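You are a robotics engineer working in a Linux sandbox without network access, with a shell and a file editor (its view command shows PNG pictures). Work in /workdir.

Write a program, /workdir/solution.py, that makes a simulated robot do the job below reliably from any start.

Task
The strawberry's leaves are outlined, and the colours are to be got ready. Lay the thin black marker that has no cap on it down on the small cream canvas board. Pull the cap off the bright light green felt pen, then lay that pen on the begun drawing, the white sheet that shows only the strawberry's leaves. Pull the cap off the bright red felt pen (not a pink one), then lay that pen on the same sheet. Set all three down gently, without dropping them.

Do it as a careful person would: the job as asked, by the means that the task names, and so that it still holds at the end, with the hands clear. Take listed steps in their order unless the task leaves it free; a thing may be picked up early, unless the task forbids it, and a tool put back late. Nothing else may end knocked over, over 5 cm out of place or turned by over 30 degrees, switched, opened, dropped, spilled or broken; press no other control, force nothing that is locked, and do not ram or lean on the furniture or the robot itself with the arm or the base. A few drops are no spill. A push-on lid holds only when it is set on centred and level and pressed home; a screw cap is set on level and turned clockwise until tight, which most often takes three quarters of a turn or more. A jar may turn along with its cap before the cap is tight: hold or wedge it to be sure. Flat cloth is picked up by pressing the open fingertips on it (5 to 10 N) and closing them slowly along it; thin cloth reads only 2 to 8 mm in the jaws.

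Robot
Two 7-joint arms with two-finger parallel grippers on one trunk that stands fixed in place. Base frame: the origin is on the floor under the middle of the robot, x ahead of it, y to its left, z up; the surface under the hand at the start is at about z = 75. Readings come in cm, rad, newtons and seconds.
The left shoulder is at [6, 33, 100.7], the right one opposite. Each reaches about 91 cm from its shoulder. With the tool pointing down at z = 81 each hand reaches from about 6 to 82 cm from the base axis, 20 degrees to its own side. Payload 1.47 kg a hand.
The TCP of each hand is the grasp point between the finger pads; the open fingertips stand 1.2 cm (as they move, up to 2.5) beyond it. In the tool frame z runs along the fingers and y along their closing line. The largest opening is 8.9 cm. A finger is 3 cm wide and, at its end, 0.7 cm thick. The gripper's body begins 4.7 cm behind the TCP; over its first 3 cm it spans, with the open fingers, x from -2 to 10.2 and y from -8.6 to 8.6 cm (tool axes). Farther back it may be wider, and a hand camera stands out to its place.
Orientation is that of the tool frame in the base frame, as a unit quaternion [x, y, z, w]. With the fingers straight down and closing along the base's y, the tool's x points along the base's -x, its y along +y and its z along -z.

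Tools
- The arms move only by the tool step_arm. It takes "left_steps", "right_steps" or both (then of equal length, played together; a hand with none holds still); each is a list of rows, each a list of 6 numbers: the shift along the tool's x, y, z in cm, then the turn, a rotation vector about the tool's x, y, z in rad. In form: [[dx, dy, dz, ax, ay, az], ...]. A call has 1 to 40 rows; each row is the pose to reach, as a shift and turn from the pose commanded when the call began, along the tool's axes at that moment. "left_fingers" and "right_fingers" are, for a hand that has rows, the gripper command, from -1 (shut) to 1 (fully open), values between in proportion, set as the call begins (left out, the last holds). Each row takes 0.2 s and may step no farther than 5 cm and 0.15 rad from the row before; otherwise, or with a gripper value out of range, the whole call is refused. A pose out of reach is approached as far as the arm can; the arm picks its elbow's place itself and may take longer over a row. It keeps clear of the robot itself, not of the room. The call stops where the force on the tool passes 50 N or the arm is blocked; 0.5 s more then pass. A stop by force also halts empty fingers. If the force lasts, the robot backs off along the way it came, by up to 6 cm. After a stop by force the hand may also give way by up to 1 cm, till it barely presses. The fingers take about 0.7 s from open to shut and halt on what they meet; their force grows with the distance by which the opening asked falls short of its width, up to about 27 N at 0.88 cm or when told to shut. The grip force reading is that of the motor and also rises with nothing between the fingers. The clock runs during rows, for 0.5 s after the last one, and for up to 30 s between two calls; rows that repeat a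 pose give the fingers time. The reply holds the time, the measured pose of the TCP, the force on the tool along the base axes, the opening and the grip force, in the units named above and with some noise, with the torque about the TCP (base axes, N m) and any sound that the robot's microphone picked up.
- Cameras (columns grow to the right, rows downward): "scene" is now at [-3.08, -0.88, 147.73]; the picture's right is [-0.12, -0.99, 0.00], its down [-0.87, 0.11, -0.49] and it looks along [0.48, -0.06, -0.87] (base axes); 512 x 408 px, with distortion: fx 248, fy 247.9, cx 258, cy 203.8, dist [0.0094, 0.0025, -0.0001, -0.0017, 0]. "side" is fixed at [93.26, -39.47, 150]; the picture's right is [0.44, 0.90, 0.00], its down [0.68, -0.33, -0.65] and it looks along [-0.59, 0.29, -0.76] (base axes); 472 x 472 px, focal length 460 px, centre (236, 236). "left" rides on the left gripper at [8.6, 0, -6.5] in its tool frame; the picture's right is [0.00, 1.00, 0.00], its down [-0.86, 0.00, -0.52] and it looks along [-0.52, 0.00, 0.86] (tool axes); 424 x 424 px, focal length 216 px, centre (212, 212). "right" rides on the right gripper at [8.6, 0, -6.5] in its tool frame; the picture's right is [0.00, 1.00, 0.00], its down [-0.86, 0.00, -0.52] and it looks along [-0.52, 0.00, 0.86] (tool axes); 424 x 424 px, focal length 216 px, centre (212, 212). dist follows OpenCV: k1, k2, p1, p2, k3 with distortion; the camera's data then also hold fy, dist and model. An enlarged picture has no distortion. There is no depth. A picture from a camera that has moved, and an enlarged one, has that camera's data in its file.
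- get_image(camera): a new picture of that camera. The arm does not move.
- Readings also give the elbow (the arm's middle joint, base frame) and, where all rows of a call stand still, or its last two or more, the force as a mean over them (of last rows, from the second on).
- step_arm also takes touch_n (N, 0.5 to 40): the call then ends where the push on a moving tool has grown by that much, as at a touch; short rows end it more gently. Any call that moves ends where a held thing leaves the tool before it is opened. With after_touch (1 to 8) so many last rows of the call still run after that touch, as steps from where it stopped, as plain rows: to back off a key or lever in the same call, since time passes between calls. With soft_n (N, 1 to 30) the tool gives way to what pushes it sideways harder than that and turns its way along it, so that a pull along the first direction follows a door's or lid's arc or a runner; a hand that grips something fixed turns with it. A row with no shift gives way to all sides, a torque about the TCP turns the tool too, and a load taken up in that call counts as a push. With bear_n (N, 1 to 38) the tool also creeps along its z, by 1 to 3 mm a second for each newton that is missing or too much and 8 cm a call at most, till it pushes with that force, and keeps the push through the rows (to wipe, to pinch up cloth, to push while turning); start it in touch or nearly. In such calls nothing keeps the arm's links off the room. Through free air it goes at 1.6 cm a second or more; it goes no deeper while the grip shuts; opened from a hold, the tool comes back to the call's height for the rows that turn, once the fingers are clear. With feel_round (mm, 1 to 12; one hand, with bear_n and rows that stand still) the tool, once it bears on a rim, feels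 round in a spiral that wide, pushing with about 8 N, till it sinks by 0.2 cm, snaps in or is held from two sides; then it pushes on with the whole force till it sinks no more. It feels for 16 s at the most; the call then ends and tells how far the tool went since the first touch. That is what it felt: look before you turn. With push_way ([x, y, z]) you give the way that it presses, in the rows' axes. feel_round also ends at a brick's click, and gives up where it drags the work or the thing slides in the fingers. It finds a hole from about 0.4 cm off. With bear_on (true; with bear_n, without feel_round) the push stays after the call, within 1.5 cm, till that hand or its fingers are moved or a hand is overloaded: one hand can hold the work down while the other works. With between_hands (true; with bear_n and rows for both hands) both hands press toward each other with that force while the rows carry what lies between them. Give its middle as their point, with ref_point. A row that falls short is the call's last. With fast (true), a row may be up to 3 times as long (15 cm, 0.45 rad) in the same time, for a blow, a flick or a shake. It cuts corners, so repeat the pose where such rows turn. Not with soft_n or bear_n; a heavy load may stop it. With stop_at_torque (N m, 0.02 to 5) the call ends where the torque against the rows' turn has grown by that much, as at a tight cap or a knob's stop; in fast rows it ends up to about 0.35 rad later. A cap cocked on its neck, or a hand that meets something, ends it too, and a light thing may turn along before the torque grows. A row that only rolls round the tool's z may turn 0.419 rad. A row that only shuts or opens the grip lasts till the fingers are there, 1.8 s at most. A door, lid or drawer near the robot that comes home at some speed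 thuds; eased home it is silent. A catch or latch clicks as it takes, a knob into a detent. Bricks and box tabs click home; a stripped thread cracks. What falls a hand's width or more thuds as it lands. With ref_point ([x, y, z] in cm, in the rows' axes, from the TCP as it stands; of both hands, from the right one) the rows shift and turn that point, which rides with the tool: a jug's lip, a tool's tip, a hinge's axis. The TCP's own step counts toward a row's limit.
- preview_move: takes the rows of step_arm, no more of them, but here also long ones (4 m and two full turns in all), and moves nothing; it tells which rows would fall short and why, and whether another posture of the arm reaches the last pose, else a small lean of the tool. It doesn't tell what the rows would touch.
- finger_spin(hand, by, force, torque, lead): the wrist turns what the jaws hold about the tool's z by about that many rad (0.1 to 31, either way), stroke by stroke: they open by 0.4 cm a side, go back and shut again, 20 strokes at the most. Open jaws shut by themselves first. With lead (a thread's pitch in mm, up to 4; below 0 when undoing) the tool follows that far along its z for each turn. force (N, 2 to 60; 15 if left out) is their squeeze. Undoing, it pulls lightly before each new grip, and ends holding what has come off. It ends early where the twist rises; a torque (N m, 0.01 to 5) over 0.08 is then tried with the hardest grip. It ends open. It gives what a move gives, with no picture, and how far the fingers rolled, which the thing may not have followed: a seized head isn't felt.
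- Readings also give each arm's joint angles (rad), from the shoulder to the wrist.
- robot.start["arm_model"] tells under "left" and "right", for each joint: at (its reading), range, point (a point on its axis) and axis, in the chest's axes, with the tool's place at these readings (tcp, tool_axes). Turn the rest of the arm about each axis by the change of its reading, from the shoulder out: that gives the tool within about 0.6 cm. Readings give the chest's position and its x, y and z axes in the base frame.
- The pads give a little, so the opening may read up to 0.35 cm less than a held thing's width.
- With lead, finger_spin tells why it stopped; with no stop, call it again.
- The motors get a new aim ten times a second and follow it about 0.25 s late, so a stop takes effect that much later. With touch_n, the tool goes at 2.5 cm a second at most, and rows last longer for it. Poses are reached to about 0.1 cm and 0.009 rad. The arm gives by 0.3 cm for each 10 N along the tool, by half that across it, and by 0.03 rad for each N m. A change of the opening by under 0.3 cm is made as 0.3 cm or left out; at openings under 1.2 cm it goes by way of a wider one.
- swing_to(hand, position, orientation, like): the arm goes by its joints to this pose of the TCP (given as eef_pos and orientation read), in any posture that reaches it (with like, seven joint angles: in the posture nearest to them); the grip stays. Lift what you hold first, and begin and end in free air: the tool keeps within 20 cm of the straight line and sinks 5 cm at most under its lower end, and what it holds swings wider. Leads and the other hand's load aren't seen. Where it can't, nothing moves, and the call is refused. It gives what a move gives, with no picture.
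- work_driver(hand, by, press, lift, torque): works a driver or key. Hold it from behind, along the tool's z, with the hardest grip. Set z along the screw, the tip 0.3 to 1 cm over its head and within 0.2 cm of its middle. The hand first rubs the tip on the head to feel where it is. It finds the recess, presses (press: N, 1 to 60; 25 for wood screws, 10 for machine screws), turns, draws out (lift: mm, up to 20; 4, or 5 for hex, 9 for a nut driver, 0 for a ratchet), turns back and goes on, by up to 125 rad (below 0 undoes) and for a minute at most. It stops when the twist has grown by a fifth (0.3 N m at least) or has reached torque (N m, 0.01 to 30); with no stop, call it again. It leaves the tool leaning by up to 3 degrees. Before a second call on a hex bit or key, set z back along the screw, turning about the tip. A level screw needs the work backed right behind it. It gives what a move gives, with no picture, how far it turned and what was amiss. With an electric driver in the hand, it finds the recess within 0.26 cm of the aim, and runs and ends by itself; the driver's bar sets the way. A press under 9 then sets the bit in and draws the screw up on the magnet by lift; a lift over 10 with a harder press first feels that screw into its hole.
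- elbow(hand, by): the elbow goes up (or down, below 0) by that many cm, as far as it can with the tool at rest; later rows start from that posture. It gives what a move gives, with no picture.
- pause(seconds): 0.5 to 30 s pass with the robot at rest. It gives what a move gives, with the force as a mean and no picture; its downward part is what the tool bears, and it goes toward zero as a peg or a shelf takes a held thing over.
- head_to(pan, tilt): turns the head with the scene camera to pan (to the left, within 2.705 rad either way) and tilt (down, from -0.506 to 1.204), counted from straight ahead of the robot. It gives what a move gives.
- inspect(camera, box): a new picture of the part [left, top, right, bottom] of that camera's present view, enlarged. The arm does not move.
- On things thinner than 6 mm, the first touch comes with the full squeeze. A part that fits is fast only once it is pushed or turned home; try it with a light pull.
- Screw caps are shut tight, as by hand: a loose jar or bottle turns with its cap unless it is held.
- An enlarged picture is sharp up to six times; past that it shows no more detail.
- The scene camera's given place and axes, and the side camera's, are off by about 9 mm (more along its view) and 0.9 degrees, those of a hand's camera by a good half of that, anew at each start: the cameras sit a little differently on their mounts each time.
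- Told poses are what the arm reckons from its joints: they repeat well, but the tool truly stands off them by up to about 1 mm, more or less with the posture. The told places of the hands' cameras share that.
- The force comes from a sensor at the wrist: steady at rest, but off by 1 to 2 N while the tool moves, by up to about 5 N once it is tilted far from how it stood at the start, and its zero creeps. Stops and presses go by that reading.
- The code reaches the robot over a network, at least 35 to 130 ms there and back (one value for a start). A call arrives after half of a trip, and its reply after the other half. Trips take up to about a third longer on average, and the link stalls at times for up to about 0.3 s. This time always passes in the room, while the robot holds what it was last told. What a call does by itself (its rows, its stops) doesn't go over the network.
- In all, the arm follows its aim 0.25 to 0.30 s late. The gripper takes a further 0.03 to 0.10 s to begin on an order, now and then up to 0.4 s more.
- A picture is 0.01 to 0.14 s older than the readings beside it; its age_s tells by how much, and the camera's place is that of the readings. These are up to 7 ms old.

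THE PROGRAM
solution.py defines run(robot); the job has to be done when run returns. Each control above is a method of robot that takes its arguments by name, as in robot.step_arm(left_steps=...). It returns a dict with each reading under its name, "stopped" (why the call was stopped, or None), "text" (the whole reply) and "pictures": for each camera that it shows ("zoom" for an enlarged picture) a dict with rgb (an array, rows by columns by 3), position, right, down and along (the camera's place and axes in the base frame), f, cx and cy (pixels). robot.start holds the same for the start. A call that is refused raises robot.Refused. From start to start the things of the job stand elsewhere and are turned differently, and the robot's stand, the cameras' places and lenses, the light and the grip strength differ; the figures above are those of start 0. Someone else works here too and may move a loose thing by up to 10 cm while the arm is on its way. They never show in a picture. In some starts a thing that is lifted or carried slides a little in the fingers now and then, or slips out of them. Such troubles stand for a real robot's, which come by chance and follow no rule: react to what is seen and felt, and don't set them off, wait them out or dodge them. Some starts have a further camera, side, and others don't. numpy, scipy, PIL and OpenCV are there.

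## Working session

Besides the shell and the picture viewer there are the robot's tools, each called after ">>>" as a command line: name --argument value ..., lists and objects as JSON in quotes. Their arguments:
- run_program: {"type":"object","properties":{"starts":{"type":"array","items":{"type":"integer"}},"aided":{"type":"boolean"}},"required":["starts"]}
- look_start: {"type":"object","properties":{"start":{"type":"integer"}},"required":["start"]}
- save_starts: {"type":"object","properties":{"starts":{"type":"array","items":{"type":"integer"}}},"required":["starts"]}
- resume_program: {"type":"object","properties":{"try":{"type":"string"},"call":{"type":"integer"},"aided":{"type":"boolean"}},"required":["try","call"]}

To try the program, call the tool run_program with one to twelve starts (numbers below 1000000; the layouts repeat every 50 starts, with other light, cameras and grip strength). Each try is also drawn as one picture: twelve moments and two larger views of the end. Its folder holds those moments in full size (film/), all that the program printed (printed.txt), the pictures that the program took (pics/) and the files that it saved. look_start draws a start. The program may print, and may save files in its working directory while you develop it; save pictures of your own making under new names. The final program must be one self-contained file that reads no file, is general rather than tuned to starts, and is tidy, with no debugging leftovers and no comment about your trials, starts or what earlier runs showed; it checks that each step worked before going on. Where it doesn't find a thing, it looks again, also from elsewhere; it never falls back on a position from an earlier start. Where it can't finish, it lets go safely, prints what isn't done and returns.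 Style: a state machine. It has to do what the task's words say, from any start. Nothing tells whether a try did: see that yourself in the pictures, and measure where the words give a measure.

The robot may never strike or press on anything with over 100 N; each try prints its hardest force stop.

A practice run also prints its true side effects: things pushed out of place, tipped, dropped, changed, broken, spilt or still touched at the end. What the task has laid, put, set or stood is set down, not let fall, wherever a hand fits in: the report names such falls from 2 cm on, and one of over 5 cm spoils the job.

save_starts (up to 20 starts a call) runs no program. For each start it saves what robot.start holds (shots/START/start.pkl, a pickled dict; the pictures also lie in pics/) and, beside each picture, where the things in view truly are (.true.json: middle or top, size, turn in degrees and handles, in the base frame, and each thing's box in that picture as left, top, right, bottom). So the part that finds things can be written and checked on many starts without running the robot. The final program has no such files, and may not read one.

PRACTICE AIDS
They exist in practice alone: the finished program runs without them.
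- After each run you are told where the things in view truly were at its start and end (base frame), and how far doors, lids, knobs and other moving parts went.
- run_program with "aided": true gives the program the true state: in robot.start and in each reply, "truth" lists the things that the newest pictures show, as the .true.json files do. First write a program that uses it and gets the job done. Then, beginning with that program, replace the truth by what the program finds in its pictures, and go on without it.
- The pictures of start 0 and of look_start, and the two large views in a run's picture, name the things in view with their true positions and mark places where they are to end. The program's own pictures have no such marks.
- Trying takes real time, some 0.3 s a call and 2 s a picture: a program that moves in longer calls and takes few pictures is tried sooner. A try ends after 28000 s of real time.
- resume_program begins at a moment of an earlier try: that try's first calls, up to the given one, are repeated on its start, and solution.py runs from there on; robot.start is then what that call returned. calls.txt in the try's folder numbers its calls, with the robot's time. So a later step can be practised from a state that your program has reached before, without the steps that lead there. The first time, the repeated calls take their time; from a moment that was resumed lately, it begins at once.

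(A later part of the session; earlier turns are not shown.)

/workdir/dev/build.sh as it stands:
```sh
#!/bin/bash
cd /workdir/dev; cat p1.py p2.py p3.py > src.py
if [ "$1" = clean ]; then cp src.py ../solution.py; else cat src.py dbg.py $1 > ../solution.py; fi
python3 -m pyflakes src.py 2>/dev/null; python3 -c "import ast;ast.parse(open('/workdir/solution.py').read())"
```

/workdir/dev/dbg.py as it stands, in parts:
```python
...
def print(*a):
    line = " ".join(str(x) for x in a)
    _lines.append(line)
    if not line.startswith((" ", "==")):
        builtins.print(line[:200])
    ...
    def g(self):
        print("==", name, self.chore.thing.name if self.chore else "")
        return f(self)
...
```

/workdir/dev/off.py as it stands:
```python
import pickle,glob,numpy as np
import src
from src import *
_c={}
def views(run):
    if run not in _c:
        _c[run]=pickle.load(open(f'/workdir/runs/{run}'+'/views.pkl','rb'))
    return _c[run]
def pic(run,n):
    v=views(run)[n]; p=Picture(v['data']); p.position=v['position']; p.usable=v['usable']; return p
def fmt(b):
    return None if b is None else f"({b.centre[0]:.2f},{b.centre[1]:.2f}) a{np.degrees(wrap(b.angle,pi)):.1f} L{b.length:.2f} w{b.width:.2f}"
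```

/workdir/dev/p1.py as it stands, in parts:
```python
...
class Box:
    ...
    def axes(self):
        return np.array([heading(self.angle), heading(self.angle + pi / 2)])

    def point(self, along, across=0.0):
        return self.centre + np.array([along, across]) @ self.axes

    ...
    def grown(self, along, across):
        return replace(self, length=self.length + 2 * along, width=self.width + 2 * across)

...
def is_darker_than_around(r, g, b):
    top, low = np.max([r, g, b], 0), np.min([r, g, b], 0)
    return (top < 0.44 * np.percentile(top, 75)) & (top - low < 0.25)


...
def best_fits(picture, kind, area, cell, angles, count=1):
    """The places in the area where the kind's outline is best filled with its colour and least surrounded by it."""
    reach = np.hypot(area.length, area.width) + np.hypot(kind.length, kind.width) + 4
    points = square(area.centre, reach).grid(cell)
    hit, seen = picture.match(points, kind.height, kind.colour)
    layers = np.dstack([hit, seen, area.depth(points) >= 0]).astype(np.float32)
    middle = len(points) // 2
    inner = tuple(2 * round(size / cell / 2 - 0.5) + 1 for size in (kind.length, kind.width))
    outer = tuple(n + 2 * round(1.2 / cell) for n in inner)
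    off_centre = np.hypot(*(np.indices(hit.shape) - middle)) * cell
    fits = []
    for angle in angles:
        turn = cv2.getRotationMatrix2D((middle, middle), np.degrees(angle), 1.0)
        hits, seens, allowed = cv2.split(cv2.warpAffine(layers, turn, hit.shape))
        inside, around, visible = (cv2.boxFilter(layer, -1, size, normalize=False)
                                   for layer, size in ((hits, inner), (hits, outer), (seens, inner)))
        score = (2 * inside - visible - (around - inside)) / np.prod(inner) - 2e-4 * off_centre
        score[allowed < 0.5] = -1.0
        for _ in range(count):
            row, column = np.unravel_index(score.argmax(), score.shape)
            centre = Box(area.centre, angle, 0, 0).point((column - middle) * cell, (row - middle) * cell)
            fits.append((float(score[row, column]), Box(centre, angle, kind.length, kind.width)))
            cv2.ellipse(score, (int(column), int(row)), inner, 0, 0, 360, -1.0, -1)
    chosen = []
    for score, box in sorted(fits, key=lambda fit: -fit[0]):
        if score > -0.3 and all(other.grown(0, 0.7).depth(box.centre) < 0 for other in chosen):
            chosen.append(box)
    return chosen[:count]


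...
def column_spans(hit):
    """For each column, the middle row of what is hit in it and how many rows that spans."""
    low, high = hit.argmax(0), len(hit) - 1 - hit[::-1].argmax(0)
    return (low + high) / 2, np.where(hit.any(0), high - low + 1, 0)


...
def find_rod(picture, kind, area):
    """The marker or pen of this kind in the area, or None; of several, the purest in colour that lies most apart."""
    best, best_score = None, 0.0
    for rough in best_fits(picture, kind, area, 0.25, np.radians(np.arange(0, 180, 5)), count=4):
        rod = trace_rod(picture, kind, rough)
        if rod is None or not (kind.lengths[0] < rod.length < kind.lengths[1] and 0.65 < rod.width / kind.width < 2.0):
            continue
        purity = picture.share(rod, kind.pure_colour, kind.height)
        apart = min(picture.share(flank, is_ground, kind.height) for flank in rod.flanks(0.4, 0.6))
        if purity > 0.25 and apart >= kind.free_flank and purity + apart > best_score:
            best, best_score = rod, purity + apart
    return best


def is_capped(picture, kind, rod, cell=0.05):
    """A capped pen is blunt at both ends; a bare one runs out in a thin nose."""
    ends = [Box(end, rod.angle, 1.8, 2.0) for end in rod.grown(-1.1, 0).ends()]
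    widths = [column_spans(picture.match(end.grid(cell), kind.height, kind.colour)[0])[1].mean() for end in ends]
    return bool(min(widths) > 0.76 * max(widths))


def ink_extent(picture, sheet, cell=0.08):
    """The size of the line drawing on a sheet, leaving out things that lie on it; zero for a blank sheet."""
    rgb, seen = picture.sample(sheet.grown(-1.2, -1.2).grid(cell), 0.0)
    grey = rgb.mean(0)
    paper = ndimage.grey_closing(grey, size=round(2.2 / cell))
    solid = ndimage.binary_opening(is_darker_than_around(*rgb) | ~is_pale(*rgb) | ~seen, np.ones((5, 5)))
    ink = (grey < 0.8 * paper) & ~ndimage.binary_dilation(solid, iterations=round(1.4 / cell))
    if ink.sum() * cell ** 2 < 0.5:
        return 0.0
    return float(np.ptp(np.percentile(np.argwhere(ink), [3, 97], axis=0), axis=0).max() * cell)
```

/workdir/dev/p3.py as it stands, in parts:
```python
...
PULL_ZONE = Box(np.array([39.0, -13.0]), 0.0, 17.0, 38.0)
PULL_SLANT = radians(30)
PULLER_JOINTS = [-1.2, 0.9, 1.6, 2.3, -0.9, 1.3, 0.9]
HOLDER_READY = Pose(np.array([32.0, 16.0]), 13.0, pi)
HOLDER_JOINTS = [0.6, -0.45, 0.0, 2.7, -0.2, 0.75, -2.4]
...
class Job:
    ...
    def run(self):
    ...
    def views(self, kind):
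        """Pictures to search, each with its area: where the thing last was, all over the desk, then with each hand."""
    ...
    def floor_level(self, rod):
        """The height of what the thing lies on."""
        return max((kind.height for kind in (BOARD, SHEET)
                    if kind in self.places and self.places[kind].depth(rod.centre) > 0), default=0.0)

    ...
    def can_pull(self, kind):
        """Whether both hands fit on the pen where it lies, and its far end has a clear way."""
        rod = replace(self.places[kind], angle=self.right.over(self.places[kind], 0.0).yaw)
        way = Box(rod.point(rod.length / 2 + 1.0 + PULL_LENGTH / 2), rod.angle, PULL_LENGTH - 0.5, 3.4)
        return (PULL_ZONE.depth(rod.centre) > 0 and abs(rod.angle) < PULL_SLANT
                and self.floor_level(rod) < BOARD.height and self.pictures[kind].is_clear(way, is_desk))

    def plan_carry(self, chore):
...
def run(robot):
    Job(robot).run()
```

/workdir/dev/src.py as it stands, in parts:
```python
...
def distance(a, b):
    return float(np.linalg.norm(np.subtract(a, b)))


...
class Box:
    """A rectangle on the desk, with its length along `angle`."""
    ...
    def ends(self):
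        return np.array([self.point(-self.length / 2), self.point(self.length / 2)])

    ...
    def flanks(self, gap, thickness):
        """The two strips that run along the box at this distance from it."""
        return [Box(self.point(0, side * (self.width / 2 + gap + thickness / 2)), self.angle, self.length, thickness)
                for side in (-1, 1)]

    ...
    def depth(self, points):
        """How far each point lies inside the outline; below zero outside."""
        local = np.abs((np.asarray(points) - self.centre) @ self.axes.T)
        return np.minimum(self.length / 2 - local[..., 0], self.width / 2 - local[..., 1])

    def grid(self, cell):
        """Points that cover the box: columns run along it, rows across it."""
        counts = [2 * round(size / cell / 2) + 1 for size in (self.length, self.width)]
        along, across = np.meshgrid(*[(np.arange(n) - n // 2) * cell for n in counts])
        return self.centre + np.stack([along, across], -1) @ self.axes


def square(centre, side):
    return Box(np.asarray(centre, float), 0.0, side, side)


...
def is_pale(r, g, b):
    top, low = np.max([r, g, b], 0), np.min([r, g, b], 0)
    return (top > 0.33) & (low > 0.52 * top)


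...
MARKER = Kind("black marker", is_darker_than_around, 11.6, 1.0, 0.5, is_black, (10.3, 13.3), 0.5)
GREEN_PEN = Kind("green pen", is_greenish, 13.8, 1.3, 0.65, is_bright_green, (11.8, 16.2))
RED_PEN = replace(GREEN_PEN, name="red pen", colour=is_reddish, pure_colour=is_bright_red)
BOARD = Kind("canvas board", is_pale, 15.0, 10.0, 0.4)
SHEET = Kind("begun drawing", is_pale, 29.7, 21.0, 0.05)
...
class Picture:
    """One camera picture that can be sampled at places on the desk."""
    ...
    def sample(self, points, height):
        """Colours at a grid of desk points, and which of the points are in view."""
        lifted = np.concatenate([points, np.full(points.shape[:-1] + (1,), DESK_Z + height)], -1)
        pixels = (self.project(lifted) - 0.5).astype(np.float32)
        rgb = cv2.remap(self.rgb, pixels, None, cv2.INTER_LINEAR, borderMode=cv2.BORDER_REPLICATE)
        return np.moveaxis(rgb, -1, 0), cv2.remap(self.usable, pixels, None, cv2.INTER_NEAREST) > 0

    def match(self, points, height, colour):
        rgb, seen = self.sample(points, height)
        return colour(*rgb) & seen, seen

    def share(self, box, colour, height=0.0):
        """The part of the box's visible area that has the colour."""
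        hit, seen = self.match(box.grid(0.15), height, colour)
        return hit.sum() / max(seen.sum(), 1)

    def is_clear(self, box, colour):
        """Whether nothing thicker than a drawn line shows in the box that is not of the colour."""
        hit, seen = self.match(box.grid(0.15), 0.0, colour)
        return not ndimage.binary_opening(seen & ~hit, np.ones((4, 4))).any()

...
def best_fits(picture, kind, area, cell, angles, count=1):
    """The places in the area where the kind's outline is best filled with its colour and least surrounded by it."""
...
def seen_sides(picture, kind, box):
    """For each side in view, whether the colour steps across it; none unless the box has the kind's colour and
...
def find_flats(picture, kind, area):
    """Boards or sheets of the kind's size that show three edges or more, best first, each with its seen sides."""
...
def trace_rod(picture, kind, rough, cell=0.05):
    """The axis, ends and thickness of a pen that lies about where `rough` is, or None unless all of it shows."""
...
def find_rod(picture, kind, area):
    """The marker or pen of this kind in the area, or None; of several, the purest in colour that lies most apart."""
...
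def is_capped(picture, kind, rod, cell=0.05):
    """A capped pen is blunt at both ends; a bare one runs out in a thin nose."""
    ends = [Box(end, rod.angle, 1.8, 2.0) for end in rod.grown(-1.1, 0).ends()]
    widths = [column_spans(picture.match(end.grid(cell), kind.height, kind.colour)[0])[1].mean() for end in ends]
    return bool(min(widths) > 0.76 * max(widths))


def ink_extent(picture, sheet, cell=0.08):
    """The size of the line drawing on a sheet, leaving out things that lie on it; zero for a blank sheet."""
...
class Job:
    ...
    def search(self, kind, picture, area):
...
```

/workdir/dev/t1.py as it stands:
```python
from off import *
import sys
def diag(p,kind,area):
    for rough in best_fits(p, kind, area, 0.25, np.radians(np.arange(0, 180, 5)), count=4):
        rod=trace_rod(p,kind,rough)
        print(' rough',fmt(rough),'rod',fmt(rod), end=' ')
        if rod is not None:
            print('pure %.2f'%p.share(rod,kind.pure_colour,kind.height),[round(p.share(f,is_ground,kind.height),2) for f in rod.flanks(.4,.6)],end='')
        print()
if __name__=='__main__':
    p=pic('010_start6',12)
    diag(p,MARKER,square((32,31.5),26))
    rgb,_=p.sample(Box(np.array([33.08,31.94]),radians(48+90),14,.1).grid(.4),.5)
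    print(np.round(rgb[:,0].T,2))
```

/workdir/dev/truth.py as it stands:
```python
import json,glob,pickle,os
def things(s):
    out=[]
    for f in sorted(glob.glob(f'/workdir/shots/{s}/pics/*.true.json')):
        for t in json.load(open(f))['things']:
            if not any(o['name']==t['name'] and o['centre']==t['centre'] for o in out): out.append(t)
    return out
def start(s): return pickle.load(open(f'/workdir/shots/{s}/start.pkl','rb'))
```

```bash
cd /workdir/dev && python3 - <<'E'
s=open('p3.py').read()
s=s.replace('''        return (PULL_ZONE.depth(rod.centre) > 0 and abs(rod.angle) < PULL_SLANT
                and self.floor_level(rod) < BOARD.height and self.pictures[kind].is_clear(way, is_desk))''','''        return (PULL_ZONE.depth(rod.centre) > 0 and abs(rod.angle) < PULL_SLANT
                and distance(rod.ends()[0], self.right.shoulder) > PULL_ARM_ROOM
                and self.floor_level(rod) < BOARD.height and self.pictures[kind].is_clear(way, is_desk))''')
s=s.replace("PULL_SLANT = radians(30)\n","PULL_SLANT = radians(30)\nPULL_ARM_ROOM = 23.0\n")
open('p3.py','w').write(s)
E
./build.sh; cat > t8.py <<'E'
from off import *
from truth import things
import os,sys,re
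from multiprocessing import Pool
cv2.setNumThreads(1)
def job(run):
    s=int(run.split('start')[1])%50
    T=things(s); g=lambda n:[t for t in T if t['name']==n][0]
    sc=np.array(g('begun strawberry drawing')['centre'][:2]); out=[]
    for n in (0,1,3):
        p=pic(run,n)
        rgb,seen=p.sample(square(sc+[-4,0],10).grid(.5),0)
        raw=np.percentile(views(run)[n]['data']['rgb'].max(2),65)
        if seen.mean()>.4:
            w=np.median(rgb[:,seen],1)
            out.append((n,w[0]/w[1],w[2]/w[1],w[1],raw))
    return out
if __name__=='__main__':
    runs=[r for r in sorted(os.listdir('../runs')) if r[:3] in ('010','011','012','013','014','016')]
    with Pool(os.cpu_count()) as P: A=np.array(sum(P.map(job,runs),[]))
    for name,m in (('hand',A[:,0]<2),('head',A[:,0]==3)):
        B=A[m][:,1:]; print(name,len(B)); print(np.round(np.percentile(B,[0,5,50,95,100],axis=0).T,2))
    print(os.cpu_count())
E
python3 t8.py
```

```text
hand 104
[[  0.92   0.97   0.99   1.05   1.13]
 [  0.94   0.99   1.02   1.06   1.09]
 [  0.9    0.98   1.03   1.09   1.14]
 [172.   178.   197.5  226.   254.  ]]
head 54
[[  0.91   0.95   1.     1.04   1.05]
 [  0.97   0.98   1.02   1.05   1.15]
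 [  0.94   0.96   0.99   1.06   1.09]
 [171.   173.65 202.   223.75 229.  ]]
2
```

```bash
cd /workdir/dev && cat > t9.py <<'E'
from off import *
from truth import things
import os,sys,re
from multiprocessing import Pool
from collections import Counter
cv2.setNumThreads(1)
K={'black marker':MARKER,'green pen':GREEN_PEN,'red pen':RED_PEN}
def aug(run,n,rng):
    v=views(run)[n]; d=dict(v['data']); im=d['rgb'].astype(np.float32)
    g=np.exp(rng.normal(0,0.05,3)); b=rng.uniform(0.7,1.25); gam=np.exp(rng.normal(0,0.07)); blur=rng.uniform(0.1,1.0); noise=rng.uniform(0,5)
    im=cv2.GaussianBlur(255*(im/255)**gam*g*b,(0,0),blur)+rng.normal(0,noise,im.shape)
    d['rgb']=im.clip(0,255).astype(np.uint8)
    p=Picture(d); p.position=v['position']; p.usable=v['usable']
    return p,f"g{np.round(g/g[1],2).tolist()} b{b:.2f} gam{gam:.2f} bl{blur:.1f} n{noise:.0f}"
def job(run):
    rng=np.random.default_rng(hash(run)%1000); L=open(f'../runs/{run}/log.txt').read().split('\n'); C=Counter(); out=[]
    for i,l in enumerate(L):
        m=re.match(r'\s+pic(\d+) rod (\w+ \w+) \(([-\d.]+),([-\d.]+)\) a([-\d.]+)',l)
        if m:
            n=int(m.group(1)); k=K[m.group(2)]; c=np.array([float(m.group(3)),float(m.group(4))])
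            p,desc=aug(run,n,rng); cam='head' if p.position[2]>130 else 'hand'
            if cam=='head' and rng.random()<.6: continue
            r=find_rod(p,k,square(c+[1,-1],26)); key=(k.name,cam)
            res='miss' if r is None else ('ok' if distance(r.centre,c)<(.5 if cam=='hand' else 1.0) else 'off')
            if res=='ok' and i+1<len(L) and L[i+1].startswith('  capped') and str(is_capped(p,k,r)) not in L[i+1]: res='cap'
            C[key+(res,)]+=1
            if res!='ok' and (cam=='hand' or res=='off'): out.append(f'{run} {n} {key} {res} {np.round(c,1)} {fmt(r)} {desc}')
        m=re.match(r"\s+pic(\d+) flats (\w+ \w+) \[\('\(([-\d.]+),([-\d.]+)\)[^\[]*\[True, True, True",l)
        if m and rng.random()<.4:
            n=int(m.group(1)); k=BOARD if 'board' in m.group(2) else SHEET; c=np.array([float(m.group(3)),float(m.group(4))])
            p,desc=aug(run,n,rng); cam='head' if p.position[2]>130 else 'hand'
            F=[b for b,s in find_flats(p,k,square(c+[1,-1],26)) if distance(b.centre,c)<1.5]
            res='ok' if F else 'miss'
            if F and k is SHEET and n<16 and not any(2<ink_extent(p,F[0])<11 for _ in [0]): res='ink%.0f'%ink_extent(p,F[0])
            C[(k.name,cam,res)]+=1
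            if res=='miss': out.append(f'{run} {n} {k.name} {cam} {desc}')
    return C,out
if __name__=='__main__':
    runs=[r for r in sorted(os.listdir('../runs')) if r[:3] in sys.argv[1:]]
    tot=Counter()
    with Pool(2) as P:
        for C,out in P.imap(job,runs):
            tot+=C
            for o in out: print(o)
    for k in sorted(tot): print(k,tot[k])
E
time python3 t9.py 012 013 014 016
```

```text
012_start26 4 ('black marker', 'hand') miss [ 70.4 -17.6] None g[1.2, 1.0, 1.03] b1.10 gam1.01 bl0.6 n3
013_start162 4 ('black marker', 'hand') miss [ 65.4 -12.6] None g[1.08, 1.0, 1.13] b0.77 gam0.96 bl0.2 n1
013_start568 27 canvas board head g[0.92, 1.0, 1.0] b0.86 gam1.07 bl0.2 n2
014_start108 13 ('green pen', 'hand') cap [ 42. -12.] (41.99,-11.95) a0.7 L13.15 w1.45 g[0.88, 1.0, 0.85] b0.97 gam0.93 bl0.9 n2
014_start113 41 ('red pen', 'hand') cap [ 42.3 -17.1] (42.26,-17.06) a1.1 L13.20 w1.45 g[1.08, 1.0, 1.08] b0.78 gam0.99 bl0.6 n5
014_start117 8 ('black marker', 'hand') miss [ 65.4 -12.7] None g[1.15, 1.0, 1.06] b0.80 gam0.81 bl0.2 n3
014_start124 4 ('black marker', 'hand') miss [ 65.4 -12.6] None g[0.93, 1.0, 0.93] b0.72 gam0.90 bl0.2 n5
016_start159 15 ('black marker', 'hand') miss [ 58.9 -17.3] None g[1.1, 1.0, 0.95] b1.08 gam0.85 bl0.2 n3
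016_start166 9 ('black marker', 'hand') miss [ 65.5 -17.7] None g[0.96, 1.0, 0.87] b1.16 gam0.98 bl0.1 n1
016_start170 6 ('black marker', 'hand') miss [ 65.5 -17.7] None g[1.14, 1.0, 1.04] b1.11 gam1.01 bl0.4 n4
016_start170 15 ('black marker', 'hand') miss [ 71.3 -25.8] None g[0.99, 1.0, 1.01] b1.08 gam0.92 bl0.3 n4
('begun drawing', 'head', 'ink0') 7
('begun drawing', 'head', 'ink12') 1
('begun drawing', 'head', 'ink15') 1
('begun drawing', 'head', 'ink16') 1
('begun drawing', 'head', 'ok') 114
('black marker', 'hand', 'miss') 8
('black marker', 'hand', 'ok') 63
('black marker', 'head', 'ok') 115
('canvas board', 'hand', 'ok') 17
('canvas board', 'head', 'miss') 1
('canvas board', 'head', 'ok') 130
('green pen', 'hand', 'cap') 1
('green pen', 'hand', 'ok') 103
('green pen', 'head', 'miss') 1
('green pen', 'head', 'ok') 109
('red pen', 'hand', 'cap') 1
('red pen', 'hand', 'ok') 103
('red pen', 'head', 'miss') 2
('red pen', 'head', 'ok') 58
real	0m51.786s
user	1m36.891s
sys	0m4.451s
```

```bash
cd /workdir/dev && cat > t10.py <<'E'
from off import *
from t1 import diag
def mod(run,n,g,b,gam,blur,noise):
    rng=np.random.default_rng(0)
    v=views(run)[n]; d=dict(v['data']); im=d['rgb'].astype(np.float32); g=np.array(g)/np.mean(g)
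    im=cv2.GaussianBlur(255*(im/255)**gam*g*b,(0,0),blur)+rng.normal(0,noise,im.shape)
    d['rgb']=im.clip(0,255).astype(np.uint8); p=Picture(d); p.position=v['position']; p.usable=v['usable']; return p
cases=[('012_start26',4,MARKER,(70.4,-17.6),52,([1.2,1,1.03],1.1,1.01,.6,3)),('013_start162',4,MARKER,(65.4,-12.6),52,([1.08,1,1.13],.77,.96,.2,1)),
('014_start117',8,MARKER,(65.4,-12.7),52,([1.15,1,1.06],.8,.81,.2,3)),('014_start124',4,MARKER,(65.4,-12.6),52,([.93,1,.93],.72,.9,.2,5)),
('016_start166',9,MARKER,(65.5,-17.7),52,([.96,1,.87],1.16,.98,.1,1)),('016_start170',15,MARKER,(71.3,-25.8),77,([.99,1,1.01],1.08,.92,.3,4)),
('014_start108',13,GREEN_PEN,(42,-12),0.7,([.88,1,.85],.97,.93,.9,2)),('014_start113',41,RED_PEN,(42.3,-17.1),1,([1.08,1,1.08],.78,.99,.6,5))]
if __name__=='__main__':
  rows=[]
  for run,n,k,c,a,m in cases:
    p=mod(run,n,*m); print(run,n)
    rough=best_fits(p,k,square(np.add(c,[1,-1]),26),0.25,np.radians(np.arange(0,180,5)),count=4)[0]; rod=trace_rod(p,k,rough)
    print(' ',fmt(rough),fmt(rod), None if rod is None else ('pure %.2f'%p.share(rod,k.pure_colour,k.height),[round(p.share(f,is_ground,k.height),2) for f in rod.flanks(.4,.6)]))
    g=Box(np.array(c),radians(a),19,3).grid(.04); rgb,seen=p.sample(g,k.height)
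    im=(np.moveaxis(rgb,0,-1)*200).clip(0,255).astype(np.uint8); im2=im.copy(); im2[k.colour(*rgb)]=(255,0,255); im2[~seen]=(0,255,255); im3=im.copy(); im3[k.pure_colour(*rgb)]=(255,0,255)
    rows.append(np.hstack([im,im2,im3]))
  cv2.imwrite('m.png',np.vstack(rows)[...,::-1])
E
python3 t10.py
```

```text
012_start26 4
  (70.38,-17.88) a55.0 L11.60 w1.00 (70.42,-17.62) a52.2 L11.62 w0.95 ('pure 0.48', [np.float64(1.0), np.float64(1.0)])
013_start162 4
  (74.76,-3.64) a-40.0 L11.60 w1.00 None None
014_start117 8
  (74.29,-2.44) a-35.0 L11.60 w1.00 None None
014_start124 4
  (56.85,-12.89) a45.0 L11.60 w1.00 None None
016_start166 9
  (74.41,-7.72) a-40.0 L11.60 w1.00 None None
016_start170 15
  (81.55,-33.55) a0.0 L11.60 w1.00 (82.56,-33.87) a-0.0 L13.98 w1.85 ('pure 0.74', [np.float64(0.04), np.float64(1.0)])
014_start108 13
  (41.75,-12.00) a0.0 L13.80 w1.30 (41.98,-11.95) a0.7 L13.15 w1.45 ('pure 0.64', [np.float64(1.0), np.float64(1.0)])
014_start113 41
  (42.05,-17.10) a0.0 L13.80 w1.30 (42.25,-17.06) a1.1 L13.20 w1.45 ('pure 0.43', [np.float64(1.0), np.float64(1.0)])
```

View /workdir/dev/m.png

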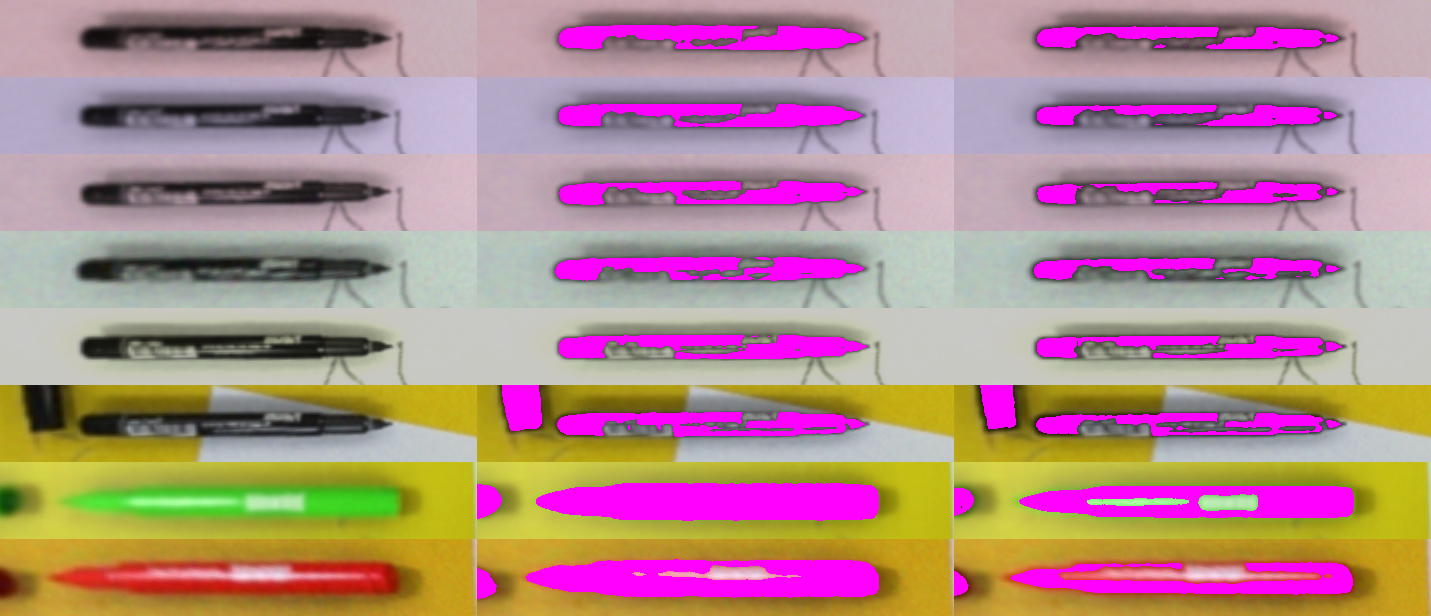

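```bash
cd /workdir/dev && python3 - <<'E'
s=open('p1.py').read()
s=s.replace('''        score = (2 * inside - visible - (around - inside)) / np.prod(inner) - 2e-4 * off_centre
''','''        missing, hidden, beyond = visible - inside, np.prod(inner) - visible, around - inside
        score = (inside - missing - hidden / 2 - beyond) / np.prod(inner) - 2e-4 * off_centre
''').replace("if score > -0.3 and all","if score > -0.45 and all")
open('p1.py','w').write(s)
E
./build.sh; cat > t11.py <<'E'
from t9 import *
def ratio(p,k,rod,mid,ln):
    ends=[Box(e,rod.angle,ln,2.0) for e in rod.grown(-mid,0).ends()]
    w=[column_spans(p.match(e.grid(.05),k.height,k.colour)[0])[1].mean() for e in ends]
    return min(w)/max(w)
W=[(1.1,1.8),(0.8,1.0),(0.65,0.7),(0.5,0.5)]
def job2(run):
    rng=np.random.default_rng(1); L=open(f'../runs/{run}/log.txt').read().split('\n'); out=[]
    for i,l in enumerate(L[:-1]):
        m=re.match(r'\s+pic(\d+) rod (\w+ pen) \(([-\d.]+),([-\d.]+)\) a([-\d.]+)',l)
        if m and L[i+1].startswith('  capped'):
            n=int(m.group(1)); k=K[m.group(2)]; c=np.array([float(m.group(3)),float(m.group(4))])
            for a,p in enumerate((pic(run,n),aug(run,n,rng)[0])):
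                r=find_rod(p,k,square(c,26))
                if r is not None: out.append([a,'True' in L[i+1],r.length]+[ratio(p,k,r,*w) for w in W])
    return out
if __name__=='__main__':
    runs=[r for r in sorted(os.listdir('../runs')) if r[:3] in sys.argv[1:]]
    with Pool(2) as P: A=np.array(sum(P.map(job2,runs),[]))
    for a in (0,1):
        for c in (0,1):
            B=A[(A[:,0]==a)&(A[:,1]==c)][:,2:]; print('aug',a,'capped',c,len(B)); print(np.round(np.percentile(B,[0,2,50,98,100],axis=0).T,2))
E
python3 t11.py 011 012 013 014 016
```

```text
aug 0 capped 0 117
[[12.82 12.85 13.   13.37 14.45]
 [ 0.65  0.66  0.69  0.74  0.74]
 [ 0.61  0.64  0.67  0.71  0.73]
 [ 0.56  0.61  0.65  0.7   0.72]
 [ 0.51  0.57  0.62  0.68  0.72]]
aug 0 capped 1 131
[[12.83 14.34 14.53 14.78 15.1 ]
 [ 0.78  0.94  0.99  1.    1.  ]
 [ 0.75  0.93  0.98  1.    1.  ]
 [ 0.76  0.93  0.97  1.    1.  ]
 [ 0.76  0.92  0.98  1.    1.  ]]
aug 1 capped 0 117
[[12.64 12.69 12.98 13.43 14.45]
 [ 0.61  0.64  0.69  0.74  0.79]
 [ 0.59  0.62  0.67  0.72  0.76]
 [ 0.56  0.59  0.65  0.7   0.74]
 [ 0.51  0.56  0.62  0.69  0.72]]
aug 1 capped 1 131
[[12.73 14.26 14.54 14.8  15.1 ]
 [ 0.77  0.93  0.98  1.    1.  ]
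 [ 0.72  0.92  0.98  1.    1.  ]
 [ 0.73  0.91  0.98  1.    1.  ]
 [ 0.75  0.91  0.98  1.    1.  ]]
```

```bash
cd /workdir/dev && python3 - <<'E'
import re,glob
for f in sorted(glob.glob('/workdir/runs/01[0-6]*/log.txt')):
    L=open(f).read().split('\n')
    for i,l in enumerate(L):
        if l.startswith('  capped'):
            ln=float(re.search(r' L([\d.]+)',L[i-1]).group(1))
            if (ln>13.8)!=('True' in l): print(f.split('/')[3],L[i-1],l,[x for x in L[i+1:] if not x.startswith(' ')][:12])
E
```

```text
011_start12   pic14 rod green pen (41.62,-7.34) a0.3 L14.35 w1.45   capped False ['== pick_up green pen', '== carry green pen', '== set_down green pen', '== survey green pen', '== make_plan red pen', '== approach red pen', '== uncap red pen', '== survey red pen', '== make_plan red pen', '== approach red pen', '== pick_up red pen', '== carry red pen']
011_start12   pic20 rod red pen (41.64,-17.13) a-0.0 L14.45 w1.45   capped False ['== pick_up red pen', '== carry red pen', '== set_down red pen', '== survey red pen', '== recover red pen', 'Done: the marker lies on the board and both uncapped pens lie on the drawing.', 'head [0.86 0.74] eye [[0.0, 0.0, 0.0], [-0.17, 0.16, 1.06]]']
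014_start108   pic19 rod red pen (42.53,-21.84) a0.8 L12.88 w1.25   capped True ['== survey red pen', '== make_plan red pen', '== approach red pen', '== survey red pen', '== make_plan red pen', '== approach red pen', 'FAULT late move red pen [-1.4  1.1]', '== pick_up red pen', 'PICK_UP: the right fingers came down on something beside the red pen', '== recover red pen', '== survey red pen', '== make_plan red pen']
```

```bash
cd /workdir/dev && python3 - <<'E'
s=open('p1.py').read()
s=s.replace("ends = [Box(end, rod.angle, 1.8, 2.0) for end in rod.grown(-1.1, 0).ends()]","ends = [Box(end, rod.angle, 1.0, 2.0) for end in rod.grown(-0.8, 0).ends()]").replace("min(widths) > 0.76 * max(widths)","min(widths) > 0.84 * max(widths)")
open('p1.py','w').write(s)
s=open('t9.py').read()
s=s.replace("            if F and k is SHEET and n<16 and not any(2<ink_extent(p,F[0])<11 for _ in [0]): res='ink%.0f'%ink_extent(p,F[0])\n","")
open('t9.py','w').write(s)
E
./build.sh; python3 t9.py 011 012 013 014 016; cat > t12.py <<'E'
from t9 import *
def job3(run):
    rng=np.random.default_rng(2); L=open(f'../runs/{run}/log.txt').read().split('\n'); out=[]
    for i,l in enumerate(L):
        m=re.match(r'\s+pic(\d+) ink ([\d.]+)',l)
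        if m:
            n=int(m.group(1)); p=pic(run,n)
            fl=[x for x in L[:i] if 'flats begun' in x][-1]
            k=sum(' ink ' in x for x in L[L.index(fl):i]) if False else 0
            m2=re.findall(r"\(([-\d.]+),([-\d.]+)\) a([-\d.]+)",fl)[k]
            sh=Box(np.array([float(m2[0]),float(m2[1])]),radians(float(m2[2])),29.7,21)
            out.append((run,m.group(2),[round(ink_extent(aug(run,n,rng)[0],sh),1) for _ in range(6)]))
    return out
if __name__=='__main__':
    runs=[r for r in sorted(os.listdir('../runs')) if r[:3] in sys.argv[1:]]
    with Pool(2) as P: A=sum(P.map(job3,runs),[])
    print(len(A),np.percentile([float(a[1]) for a in A],[0,50,100]),np.percentile([a[2] for a in A],[0,2,50,98,100]))
    for a in A:
        if min(a[2])<3 or max(a[2])>10: print(a)
E
python3 t12.py 011 012 013 014 016
```

```text
011_start10 14 canvas board head g[1.07, 1.0, 1.04] b0.77 gam0.87 bl0.3 n3
011_start10 19 canvas board head g[0.9, 1.0, 0.83] b1.15 gam0.97 bl0.4 n3
011_start10 33 canvas board head g[0.86, 1.0, 0.88] b0.92 gam0.91 bl0.7 n1
011_start10 46 canvas board head g[1.04, 1.0, 1.04] b0.95 gam1.08 bl0.7 n3
011_start10 60 canvas board head g[0.95, 1.0, 0.95] b1.07 gam1.14 bl0.3 n3
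011_start12 11 ('green pen', 'hand') off [35.3 -7.1] (35.79,-7.13) a-0.0 L15.15 w1.50 g[0.91, 1.0, 0.94] b0.82 gam0.99 bl0.5 n2
011_start18 10 canvas board hand g[1.11, 1.0, 1.04] b1.16 gam0.99 bl0.4 n4
011_start18 40 canvas board head g[1.0, 1.0, 0.93] b0.76 gam0.96 bl0.3 n0
012_start29 6 ('black marker', 'hand') miss [ 65.4 -12.8] None g[0.87, 1.0, 0.99] b1.03 gam0.95 bl0.9 n1
013_start460 23 canvas board head g[0.84, 1.0, 0.91] b1.10 gam0.91 bl0.1 n1
014_start108 19 ('red pen', 'hand') miss [ 42.5 -21.8] None g[0.89, 1.0, 0.92] b1.15 gam0.92 bl1.0 n2
('begun drawing', 'head', 'ok') 110
('black marker', 'hand', 'miss') 1
('black marker', 'hand', 'ok') 94
('black marker', 'head', 'ok') 152
('canvas board', 'hand', 'miss') 1
('canvas board', 'hand', 'ok') 15
('canvas board', 'head', 'miss') 7
('canvas board', 'head', 'ok') 164
('green pen', 'hand', 'off') 1
('green pen', 'hand', 'ok') 123
('green pen', 'head', 'miss') 2
('green pen', 'head', 'ok') 121
('red pen', 'hand', 'miss') 1
('red pen', 'hand', 'ok') 123
('red pen', 'head', 'miss') 5
('red pen', 'head', 'ok') 62
54 [6.8 8.  8.6] [ 0.   0.   6.8  8.5 11.9]
('011_start14', '7.8', [6.9, 7.7, 6.7, 7.2, 0.0, 0.0])
('011_start16', '7.4', [6.8, 7.3, 6.7, 7.8, 0.0, 6.4])
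('011_start17', '7.3', [6.8, 7.3, 6.7, 8.0, 0.0, 0.0])
('012_start23', '8.0', [6.9, 8.1, 6.7, 8.1, 0.0, 0.0])
('012_start28', '8.0', [7.2, 8.1, 6.7, 6.9, 0.0, 0.0])
('014_start113', '7.3', [6.7, 7.1, 6.7, 7.3, 0.0, 0.0])
('014_start124', '7.3', [6.7, 7.3, 6.8, 7.0, 0.0, 0.0])
('016_start151', '7.9', [7.4, 7.8, 6.1, 7.4, 0.0, 3.3])
('016_start166', '7.1', [6.8, 7.1, 4.6, 6.3, 0.0, 11.9])
('016_start170', '7.8', [6.3, 7.6, 5.7, 6.8, 0.0, 0.0])
```

```bash
cd /workdir/dev && cat > t13.py <<'E'
from t10 import *
rows=[]
for run,n,k,c,a,m in [('012_start29',6,MARKER,(65.4,-12.8),52,([.87,1,.99],1.03,.95,.9,1)),('014_start108',19,RED_PEN,(42.5,-21.8),.8,([.89,1,.92],1.15,.92,1.0,2)),('014_start108',19,RED_PEN,(42.5,-21.8),.8,([1,1,1],1,1,.1,0))]:
    p=mod(run,n,*m); print(run,n); diag(p,k,square(np.add(c,[1,-1]),26))
    g=Box(np.array(c),radians(a),19,3).grid(.04); rgb,seen=p.sample(g,k.height)
    im=(np.moveaxis(rgb,0,-1)*200).clip(0,255).astype(np.uint8); im2=im.copy(); im2[k.colour(*rgb)]=(255,0,255); im2[~seen]=(0,255,255); im3=im.copy(); im3[k.pure_colour(*rgb)]=(255,0,255)
    rows.append(np.hstack([im,im2,im3]))
R=[]
for run,n,c,m in [('011_start18',40,(32.5,29.3),([1,1,.93],.76,.96,.3,0)),('013_start460',23,(28.9,26.4),([.84,1,.91],1.1,.91,.1,1)),('013_start568',27,(32.5,29.3),([.92,1,1],.86,1.07,.2,2))]:
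    p=mod(run,n,*m); print(run,n,[(fmt(b),s) for b,s in find_flats(p,BOARD,square(c,26))])
    for rough in best_fits(p, BOARD, square(c,26), 0.5, np.radians(np.arange(0, 180, 4)), count=2):
      for box in best_fits(p, BOARD, square(rough.centre, 2.0), 0.15, rough.angle + np.radians(np.arange(-4, 4.1, 1))):
        filled, seen = p.match(box.grown(-0.6, -0.6).grid(0.25), BOARD.height, BOARD.colour)
        print('   ',fmt(box),round(seen.mean(),2),round(filled.sum()/max(seen.sum(),1),2),seen_sides(p,BOARD,box))
    rgb,seen=p.sample(square(c,23.6).grid(.1),.4); im=(np.moveaxis(rgb,0,-1)*200).clip(0,255).astype(np.uint8); im2=im.copy(); im2[is_pale(*rgb)]=(255,0,255); im2[~seen]=(0,255,255); R+=[im,im2]
R=np.hstack(R); top=np.vstack(rows); w=min(R.shape[1],top.shape[1])
cv2.imwrite('m.png',np.vstack([top[:,:w],R[:,:w]])[...,::-1])
E
python3 t13.py
```

```text
012_start29 6
 rough (65.52,-12.88) a55.0 L11.60 w1.00 rod (65.41,-12.83) a53.1 L11.39 w0.80 pure 0.23 [np.float64(1.0), np.float64(1.0)]
014_start108 19
 rough (42.50,-21.80) a0.0 L13.80 w1.30 rod (42.65,-21.84) a0.8 L12.49 w1.15 pure 0.17 [np.float64(1.0), np.float64(1.0)]
 rough (34.88,-21.80) a5.0 L13.80 w1.30 rod (38.65,-21.91) a1.0 L19.05 w1.15 pure 0.14 [np.float64(1.0), np.float64(1.0)]
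014_start108 19
 rough (42.00,-21.80) a0.0 L13.80 w1.30 rod (42.54,-21.84) a0.8 L12.83 w1.25 pure 0.36 [np.float64(1.0), np.float64(1.0)]
 rough (34.90,-22.05) a5.0 L13.80 w1.30 rod (38.53,-21.92) a1.0 L19.15 w1.25 pure 0.35 [np.float64(1.0), np.float64(1.0)]
011_start18 40 [('(32.99,29.47) a36.0 L15.00 w10.00', [True, True, True, True])]
    (21.63,17.22) a-90.0 L15.00 w10.00 1.0 0.98 [True, True, False]
    (19.14,41.16) a-90.0 L15.00 w10.00 0.99 1.0 []
013_start460 23 [('(28.29,25.77) a-81.0 L15.00 w10.00', [True, True, True])]
    (28.29,25.77) a-81.0 L15.00 w10.00 0.45 0.95 [True, True, True]
    (15.99,12.54) a-90.0 L15.00 w10.00 0.08 1.0 []
013_start568 27 [('(22.20,23.23) a88.0 L15.00 w10.00', [True, True, True, False]), ('(33.29,28.42) a35.0 L15.00 w10.00', [True, True, True, True])]
    (19.82,40.02) a-90.0 L15.00 w10.00 1.0 1.0 []
    (22.03,16.46) a-90.0 L15.00 w10.00 1.0 1.0 [True, True, False]
```

View /workdir/dev/m.png

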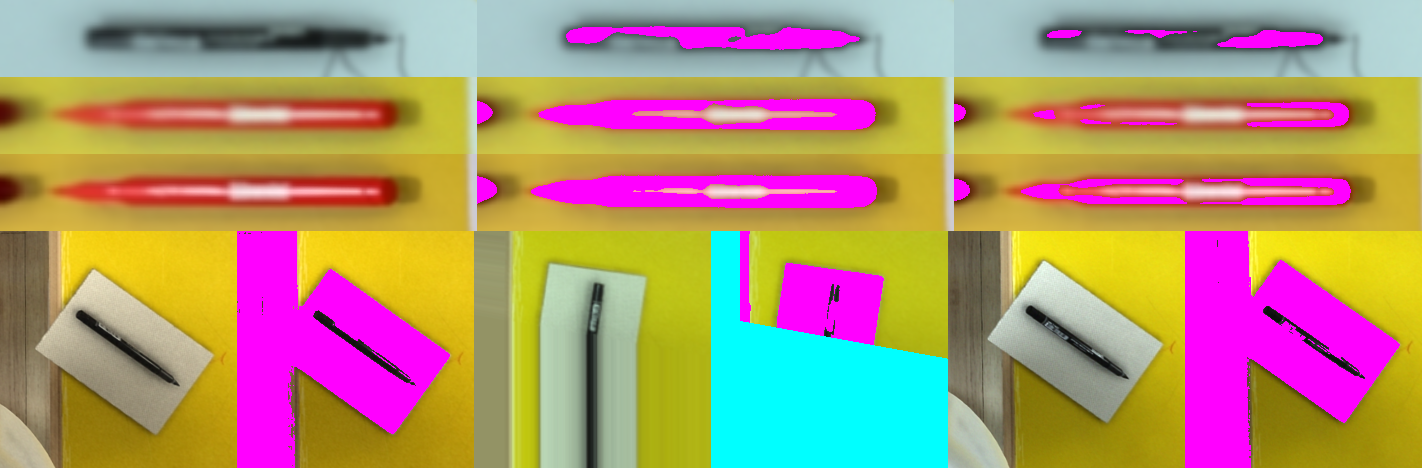

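```bash
cd /workdir/dev && python3 - <<'E'
s=open('p1.py').read()
s=s.replace('''    off_centre = np.hypot(*(np.indices(hit.shape) - middle)) * cell
''','''    size, rim_weight = np.prod(inner), max(1.0, np.prod(inner) / (np.prod(outer) - np.prod(inner)))
    off_centre = np.hypot(*(np.indices(hit.shape) - middle)) * cell
''')
s=s.replace('''        inside, around, visible = (cv2.boxFilter(layer, -1, size, normalize=False)
                                   for layer, size in ((hits, inner), (hits, outer), (seens, inner)))
        missing, hidden, beyond = visible - inside, np.prod(inner) - visible, around - inside
        score = (inside - missing - hidden / 2 - beyond) / np.prod(inner) - 2e-4 * off_centre
''','''        inside, around, visible = (cv2.boxFilter(layer, -1, window, normalize=False)
                                   for layer, window in ((hits, inner), (hits, outer), (seens, inner)))
        missing, hidden, beyond = visible - inside, size - visible, around - inside
        score = (inside - missing - hidden / 2 - rim_weight * beyond) / size - 2e-4 * off_centre
''')
open('p1.py','w').write(s)
E
./build.sh; cat > t14.py <<'E'
from t9 import *
def job4(run):
    rng=np.random.default_rng(3); s=int(run.split('start')[1])%50
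    T=things(s); g=lambda n:[t for t in T if t['name']==n][0]
    sc=np.array(g('begun strawberry drawing')['centre'][:2]); out=[]; ink=[]
    V=views(run)
    for n in range(min(len(V),9)):
        for a in range(2):
            p=pic(run,n) if a==0 else aug(run,n,rng)[0]
            if p.position[2]>130 and V[n]['data']['f']<400: continue
            area=Box(sc+[3,24],0,26,10)
            for k in (MARKER,GREEN_PEN,RED_PEN):
                for rough in best_fits(p,k,area,0.25,np.radians(np.arange(0,180,5)),count=4):
                    rod=trace_rod(p,k,rough)
                    if rod is not None and k.lengths[0]<rod.length<k.lengths[1] and .65<rod.width/k.width<2:
                        apart=min(p.share(f,is_ground,k.height) for f in rod.flanks(.4,.6))
                        if apart>=k.free_flank: out.append((k.name,a,round(p.share(rod,k.pure_colour,k.height),2),round(apart,2),run,n,np.round(rod.centre-sc,1).tolist()))
    return out
if __name__=='__main__':
    runs=[r for r in sorted(os.listdir('../runs')) if r[:3] in sys.argv[1:]]
    with Pool(2) as P: A=sum(P.map(job4,runs),[])
    for k in K:
        B=sorted([a for a in A if a[0]==k],key=lambda a:-a[2]); print(k,len(B)); [print('  ',b) for b in B[:6]]
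E
python3 t14.py 011 012 013 014; cat > t15.py <<'E'
from t9 import *
def prof(p,sheet,cell=.08):
    rgb, seen = p.sample(sheet.grown(-1.2, -1.2).grid(cell), 0.0)
    grey = rgb.mean(0); paper = ndimage.grey_closing(grey, size=round(2.2 / cell))
    solid = ndimage.binary_opening(is_darker_than_around(*rgb) | ~is_pale(*rgb) | ~seen, np.ones((5, 5)))
    free=~ndimage.binary_dilation(solid, iterations=round(1.4 / cell))
    c=(1-grey/paper)[free]; med=np.median(c); return [round(float(v),3) for v in (med,np.percentile(c,90),np.sort(c)[-int(.5/cell**2)],np.sort(c)[-int(2/cell**2)])]
for run in ('011_start14','012_start23','016_start166','013_start77'):
    rng=np.random.default_rng(2); L=open(f'../runs/{run}/log.txt').read().split('\n')
    i,m=[(i,re.match(r'\s+pic(\d+) ink',l)) for i,l in enumerate(L) if ' ink ' in l][0]; n=int(m.group(1))
    m2=re.findall(r"\(([-\d.]+),([-\d.]+)\) a([-\d.]+)",[x for x in L[:i] if 'flats begun' in x][-1])[0]
    sh=Box(np.array([float(m2[0]),float(m2[1])]),radians(float(m2[2])),29.7,21)
    half=Box(sh.point(0,-5*np.sign(sh.axes[1]@sh.centre)),sh.angle,29.7,11)
    print(run,prof(pic(run,n),sh),'blank part',prof(pic(run,n),half))
    for j in range(6):
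        p,d=aug(run,n,rng)
        if j in(2,4,5): print('    ',d,prof(p,sh),prof(p,half))
E
python3 t15.py
```

```text
black marker 13
   ('black marker', 0, np.float64(0.35), np.float64(0.99), '014_start105', 1, [12.6, 24.4])
   ('black marker', 0, np.float64(0.29), np.float64(1.0), '012_start27', 1, [14.7, 24.6])
   ('black marker', 0, np.float64(0.26), np.float64(1.0), '013_start27', 1, [13.2, 23.7])
   ('black marker', 0, np.float64(0.25), np.float64(1.0), '011_start10', 1, [13.5, 23.3])
   ('black marker', 0, np.float64(0.25), np.float64(1.0), '012_start10', 1, [13.5, 23.3])
   ('black marker', 0, np.float64(0.21), np.float64(1.0), '011_start14', 1, [13.3, 24.5])
green pen 0
red pen 307
   ('red pen', 1, np.float64(0.26), np.float64(0.0), '014_start103', 5, [7.8, 22.0])
   ('red pen', 1, np.float64(0.23), np.float64(0.01), '014_start105', 5, [7.3, 18.5])
   ('red pen', 1, np.float64(0.22), np.float64(0.09), '014_start105', 5, [6.0, 18.6])
   ('red pen', 1, np.float64(0.2), np.float64(0.02), '011_start18', 1, [6.0, 22.4])
   ('red pen', 1, np.float64(0.19), np.float64(0.03), '011_start19', 1, [7.6, 21.7])
   ('red pen', 1, np.float64(0.19), np.float64(0.0), '014_start113', 1, [7.6, 22.4])
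011_start14 [0.004, 0.008, 0.387, 0.301] blank part [0.004, 0.008, 0.015, 0.013]
     g[1.05, 1.0, 0.93] b1.12 gam1.01 bl0.9 n1 [0.002, 0.004, 0.261, 0.196] [0.002, 0.004, 0.01, 0.008]
     g[1.02, 1.0, 1.03] b1.21 gam0.91 bl0.9 n4 [0.0, 0.0, 0.178, 0.115] [0.0, 0.0, 0.0, 0.0]
     g[0.78, 1.0, 0.87] b1.18 gam0.89 bl0.9 n1 [0.001, 0.003, 0.195, 0.136] [0.001, 0.002, 0.007, 0.004]
012_start23 [0.004, 0.009, 0.372, 0.281] blank part [0.004, 0.008, 0.016, 0.013]
     g[1.05, 1.0, 0.93] b1.12 gam1.01 bl0.9 n1 [0.002, 0.006, 0.266, 0.199] [0.003, 0.006, 0.011, 0.009]
     g[1.02, 1.0, 1.03] b1.21 gam0.91 bl0.9 n4 [0.0, 0.0, 0.174, 0.11] [0.0, 0.0, 0.0, 0.0]
     g[0.78, 1.0, 0.87] b1.18 gam0.89 bl0.9 n1 [0.001, 0.003, 0.185, 0.124] [0.001, 0.003, 0.005, 0.004]
016_start166 [0.01, 0.019, 0.395, 0.291] blank part [0.011, 0.019, 0.102, 0.044]
     g[1.05, 1.0, 0.93] b1.12 gam1.01 bl0.9 n1 [0.0, 0.003, 0.253, 0.176] [0.0, 0.004, 0.057, 0.012]
     g[1.02, 1.0, 1.03] b1.21 gam0.91 bl0.9 n4 [0.0, 0.0, 0.155, 0.085] [0.0, 0.0, 0.002, 0.0]
     g[0.78, 1.0, 0.87] b1.18 gam0.89 bl0.9 n1 [0.002, 0.005, 0.212, 0.118] [0.003, 0.005, 0.031, 0.013]
013_start77 [0.015, 0.027, 0.394, 0.304] blank part [0.015, 0.026, 0.04, 0.035]
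     g[1.05, 1.0, 0.93] b1.12 gam1.01 bl0.9 n1 [0.01, 0.02, 0.307, 0.24] [0.01, 0.019, 0.03, 0.027]
     g[1.02, 1.0, 1.03] b1.21 gam0.91 bl0.9 n4 [0.011, 0.022, 0.276, 0.216] [0.012, 0.021, 0.033, 0.03]
     g[0.78, 1.0, 0.87] b1.18 gam0.89 bl0.9 n1 [0.006, 0.011, 0.259, 0.196] [0.006, 0.011, 0.018, 0.015]
```

```bash
cd /workdir/dev && python3 - <<'E'
s=open('p1.py').read()
s=s.replace("        if purity > 0.25 and apart >= kind.free_flank","        if purity + apart / 6 > 0.3 and apart >= kind.free_flank")
old=s[s.index("    ink = (grey < 0.8 * paper)"):s.index("    if ink.sum() * cell ** 2 < 0.5:")]
new='''    contrast = (1 - grey / (paper + 0.01)) * ~ndimage.binary_dilation(solid, iterations=round(1.4 / cell))
    ink = contrast > np.clip(np.percentile(contrast, 99.9) / 2, 0.11, 0.2)
'''
s=s.replace(old,new)
open('p1.py','w').write(s)
E
./build.sh; python3 t9.py 012 013 014 016; python3 t12.py 011 012 013 014 016; python3 ev_board.py 013 016 | grep -v "ok[0-9]* t" | head -20
```

```text
013_start460 18 canvas board head g[0.87, 1.0, 0.9] b1.02 gam0.91 bl0.2 n3
013_start568 11 canvas board head g[0.86, 1.0, 1.06] b0.71 gam1.09 bl0.3 n1
013_start568 27 canvas board head g[1.06, 1.0, 1.15] b1.04 gam0.92 bl0.9 n2
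014_start108 19 ('red pen', 'hand') cap [ 42.5 -21.8] (42.49,-21.84) a0.8 L13.02 w1.40 g[1.13, 1.0, 1.08] b0.98 gam0.98 bl0.7 n3
('begun drawing', 'head', 'ok') 113
('black marker', 'hand', 'ok') 71
('black marker', 'head', 'ok') 106
('canvas board', 'hand', 'ok') 16
('canvas board', 'head', 'miss') 3
('canvas board', 'head', 'ok') 148
('green pen', 'hand', 'ok') 104
('green pen', 'head', 'ok') 84
('red pen', 'hand', 'cap') 1
('red pen', 'hand', 'ok') 103
('red pen', 'head', 'miss') 1
('red pen', 'head', 'ok') 53
54 [6.8 8.  8.6] [ 4.7  6.2  8.   8.5 12.2]
('016_start166', '7.1', [7.4, 7.4, 6.0, 6.4, 4.7, 12.2])
```

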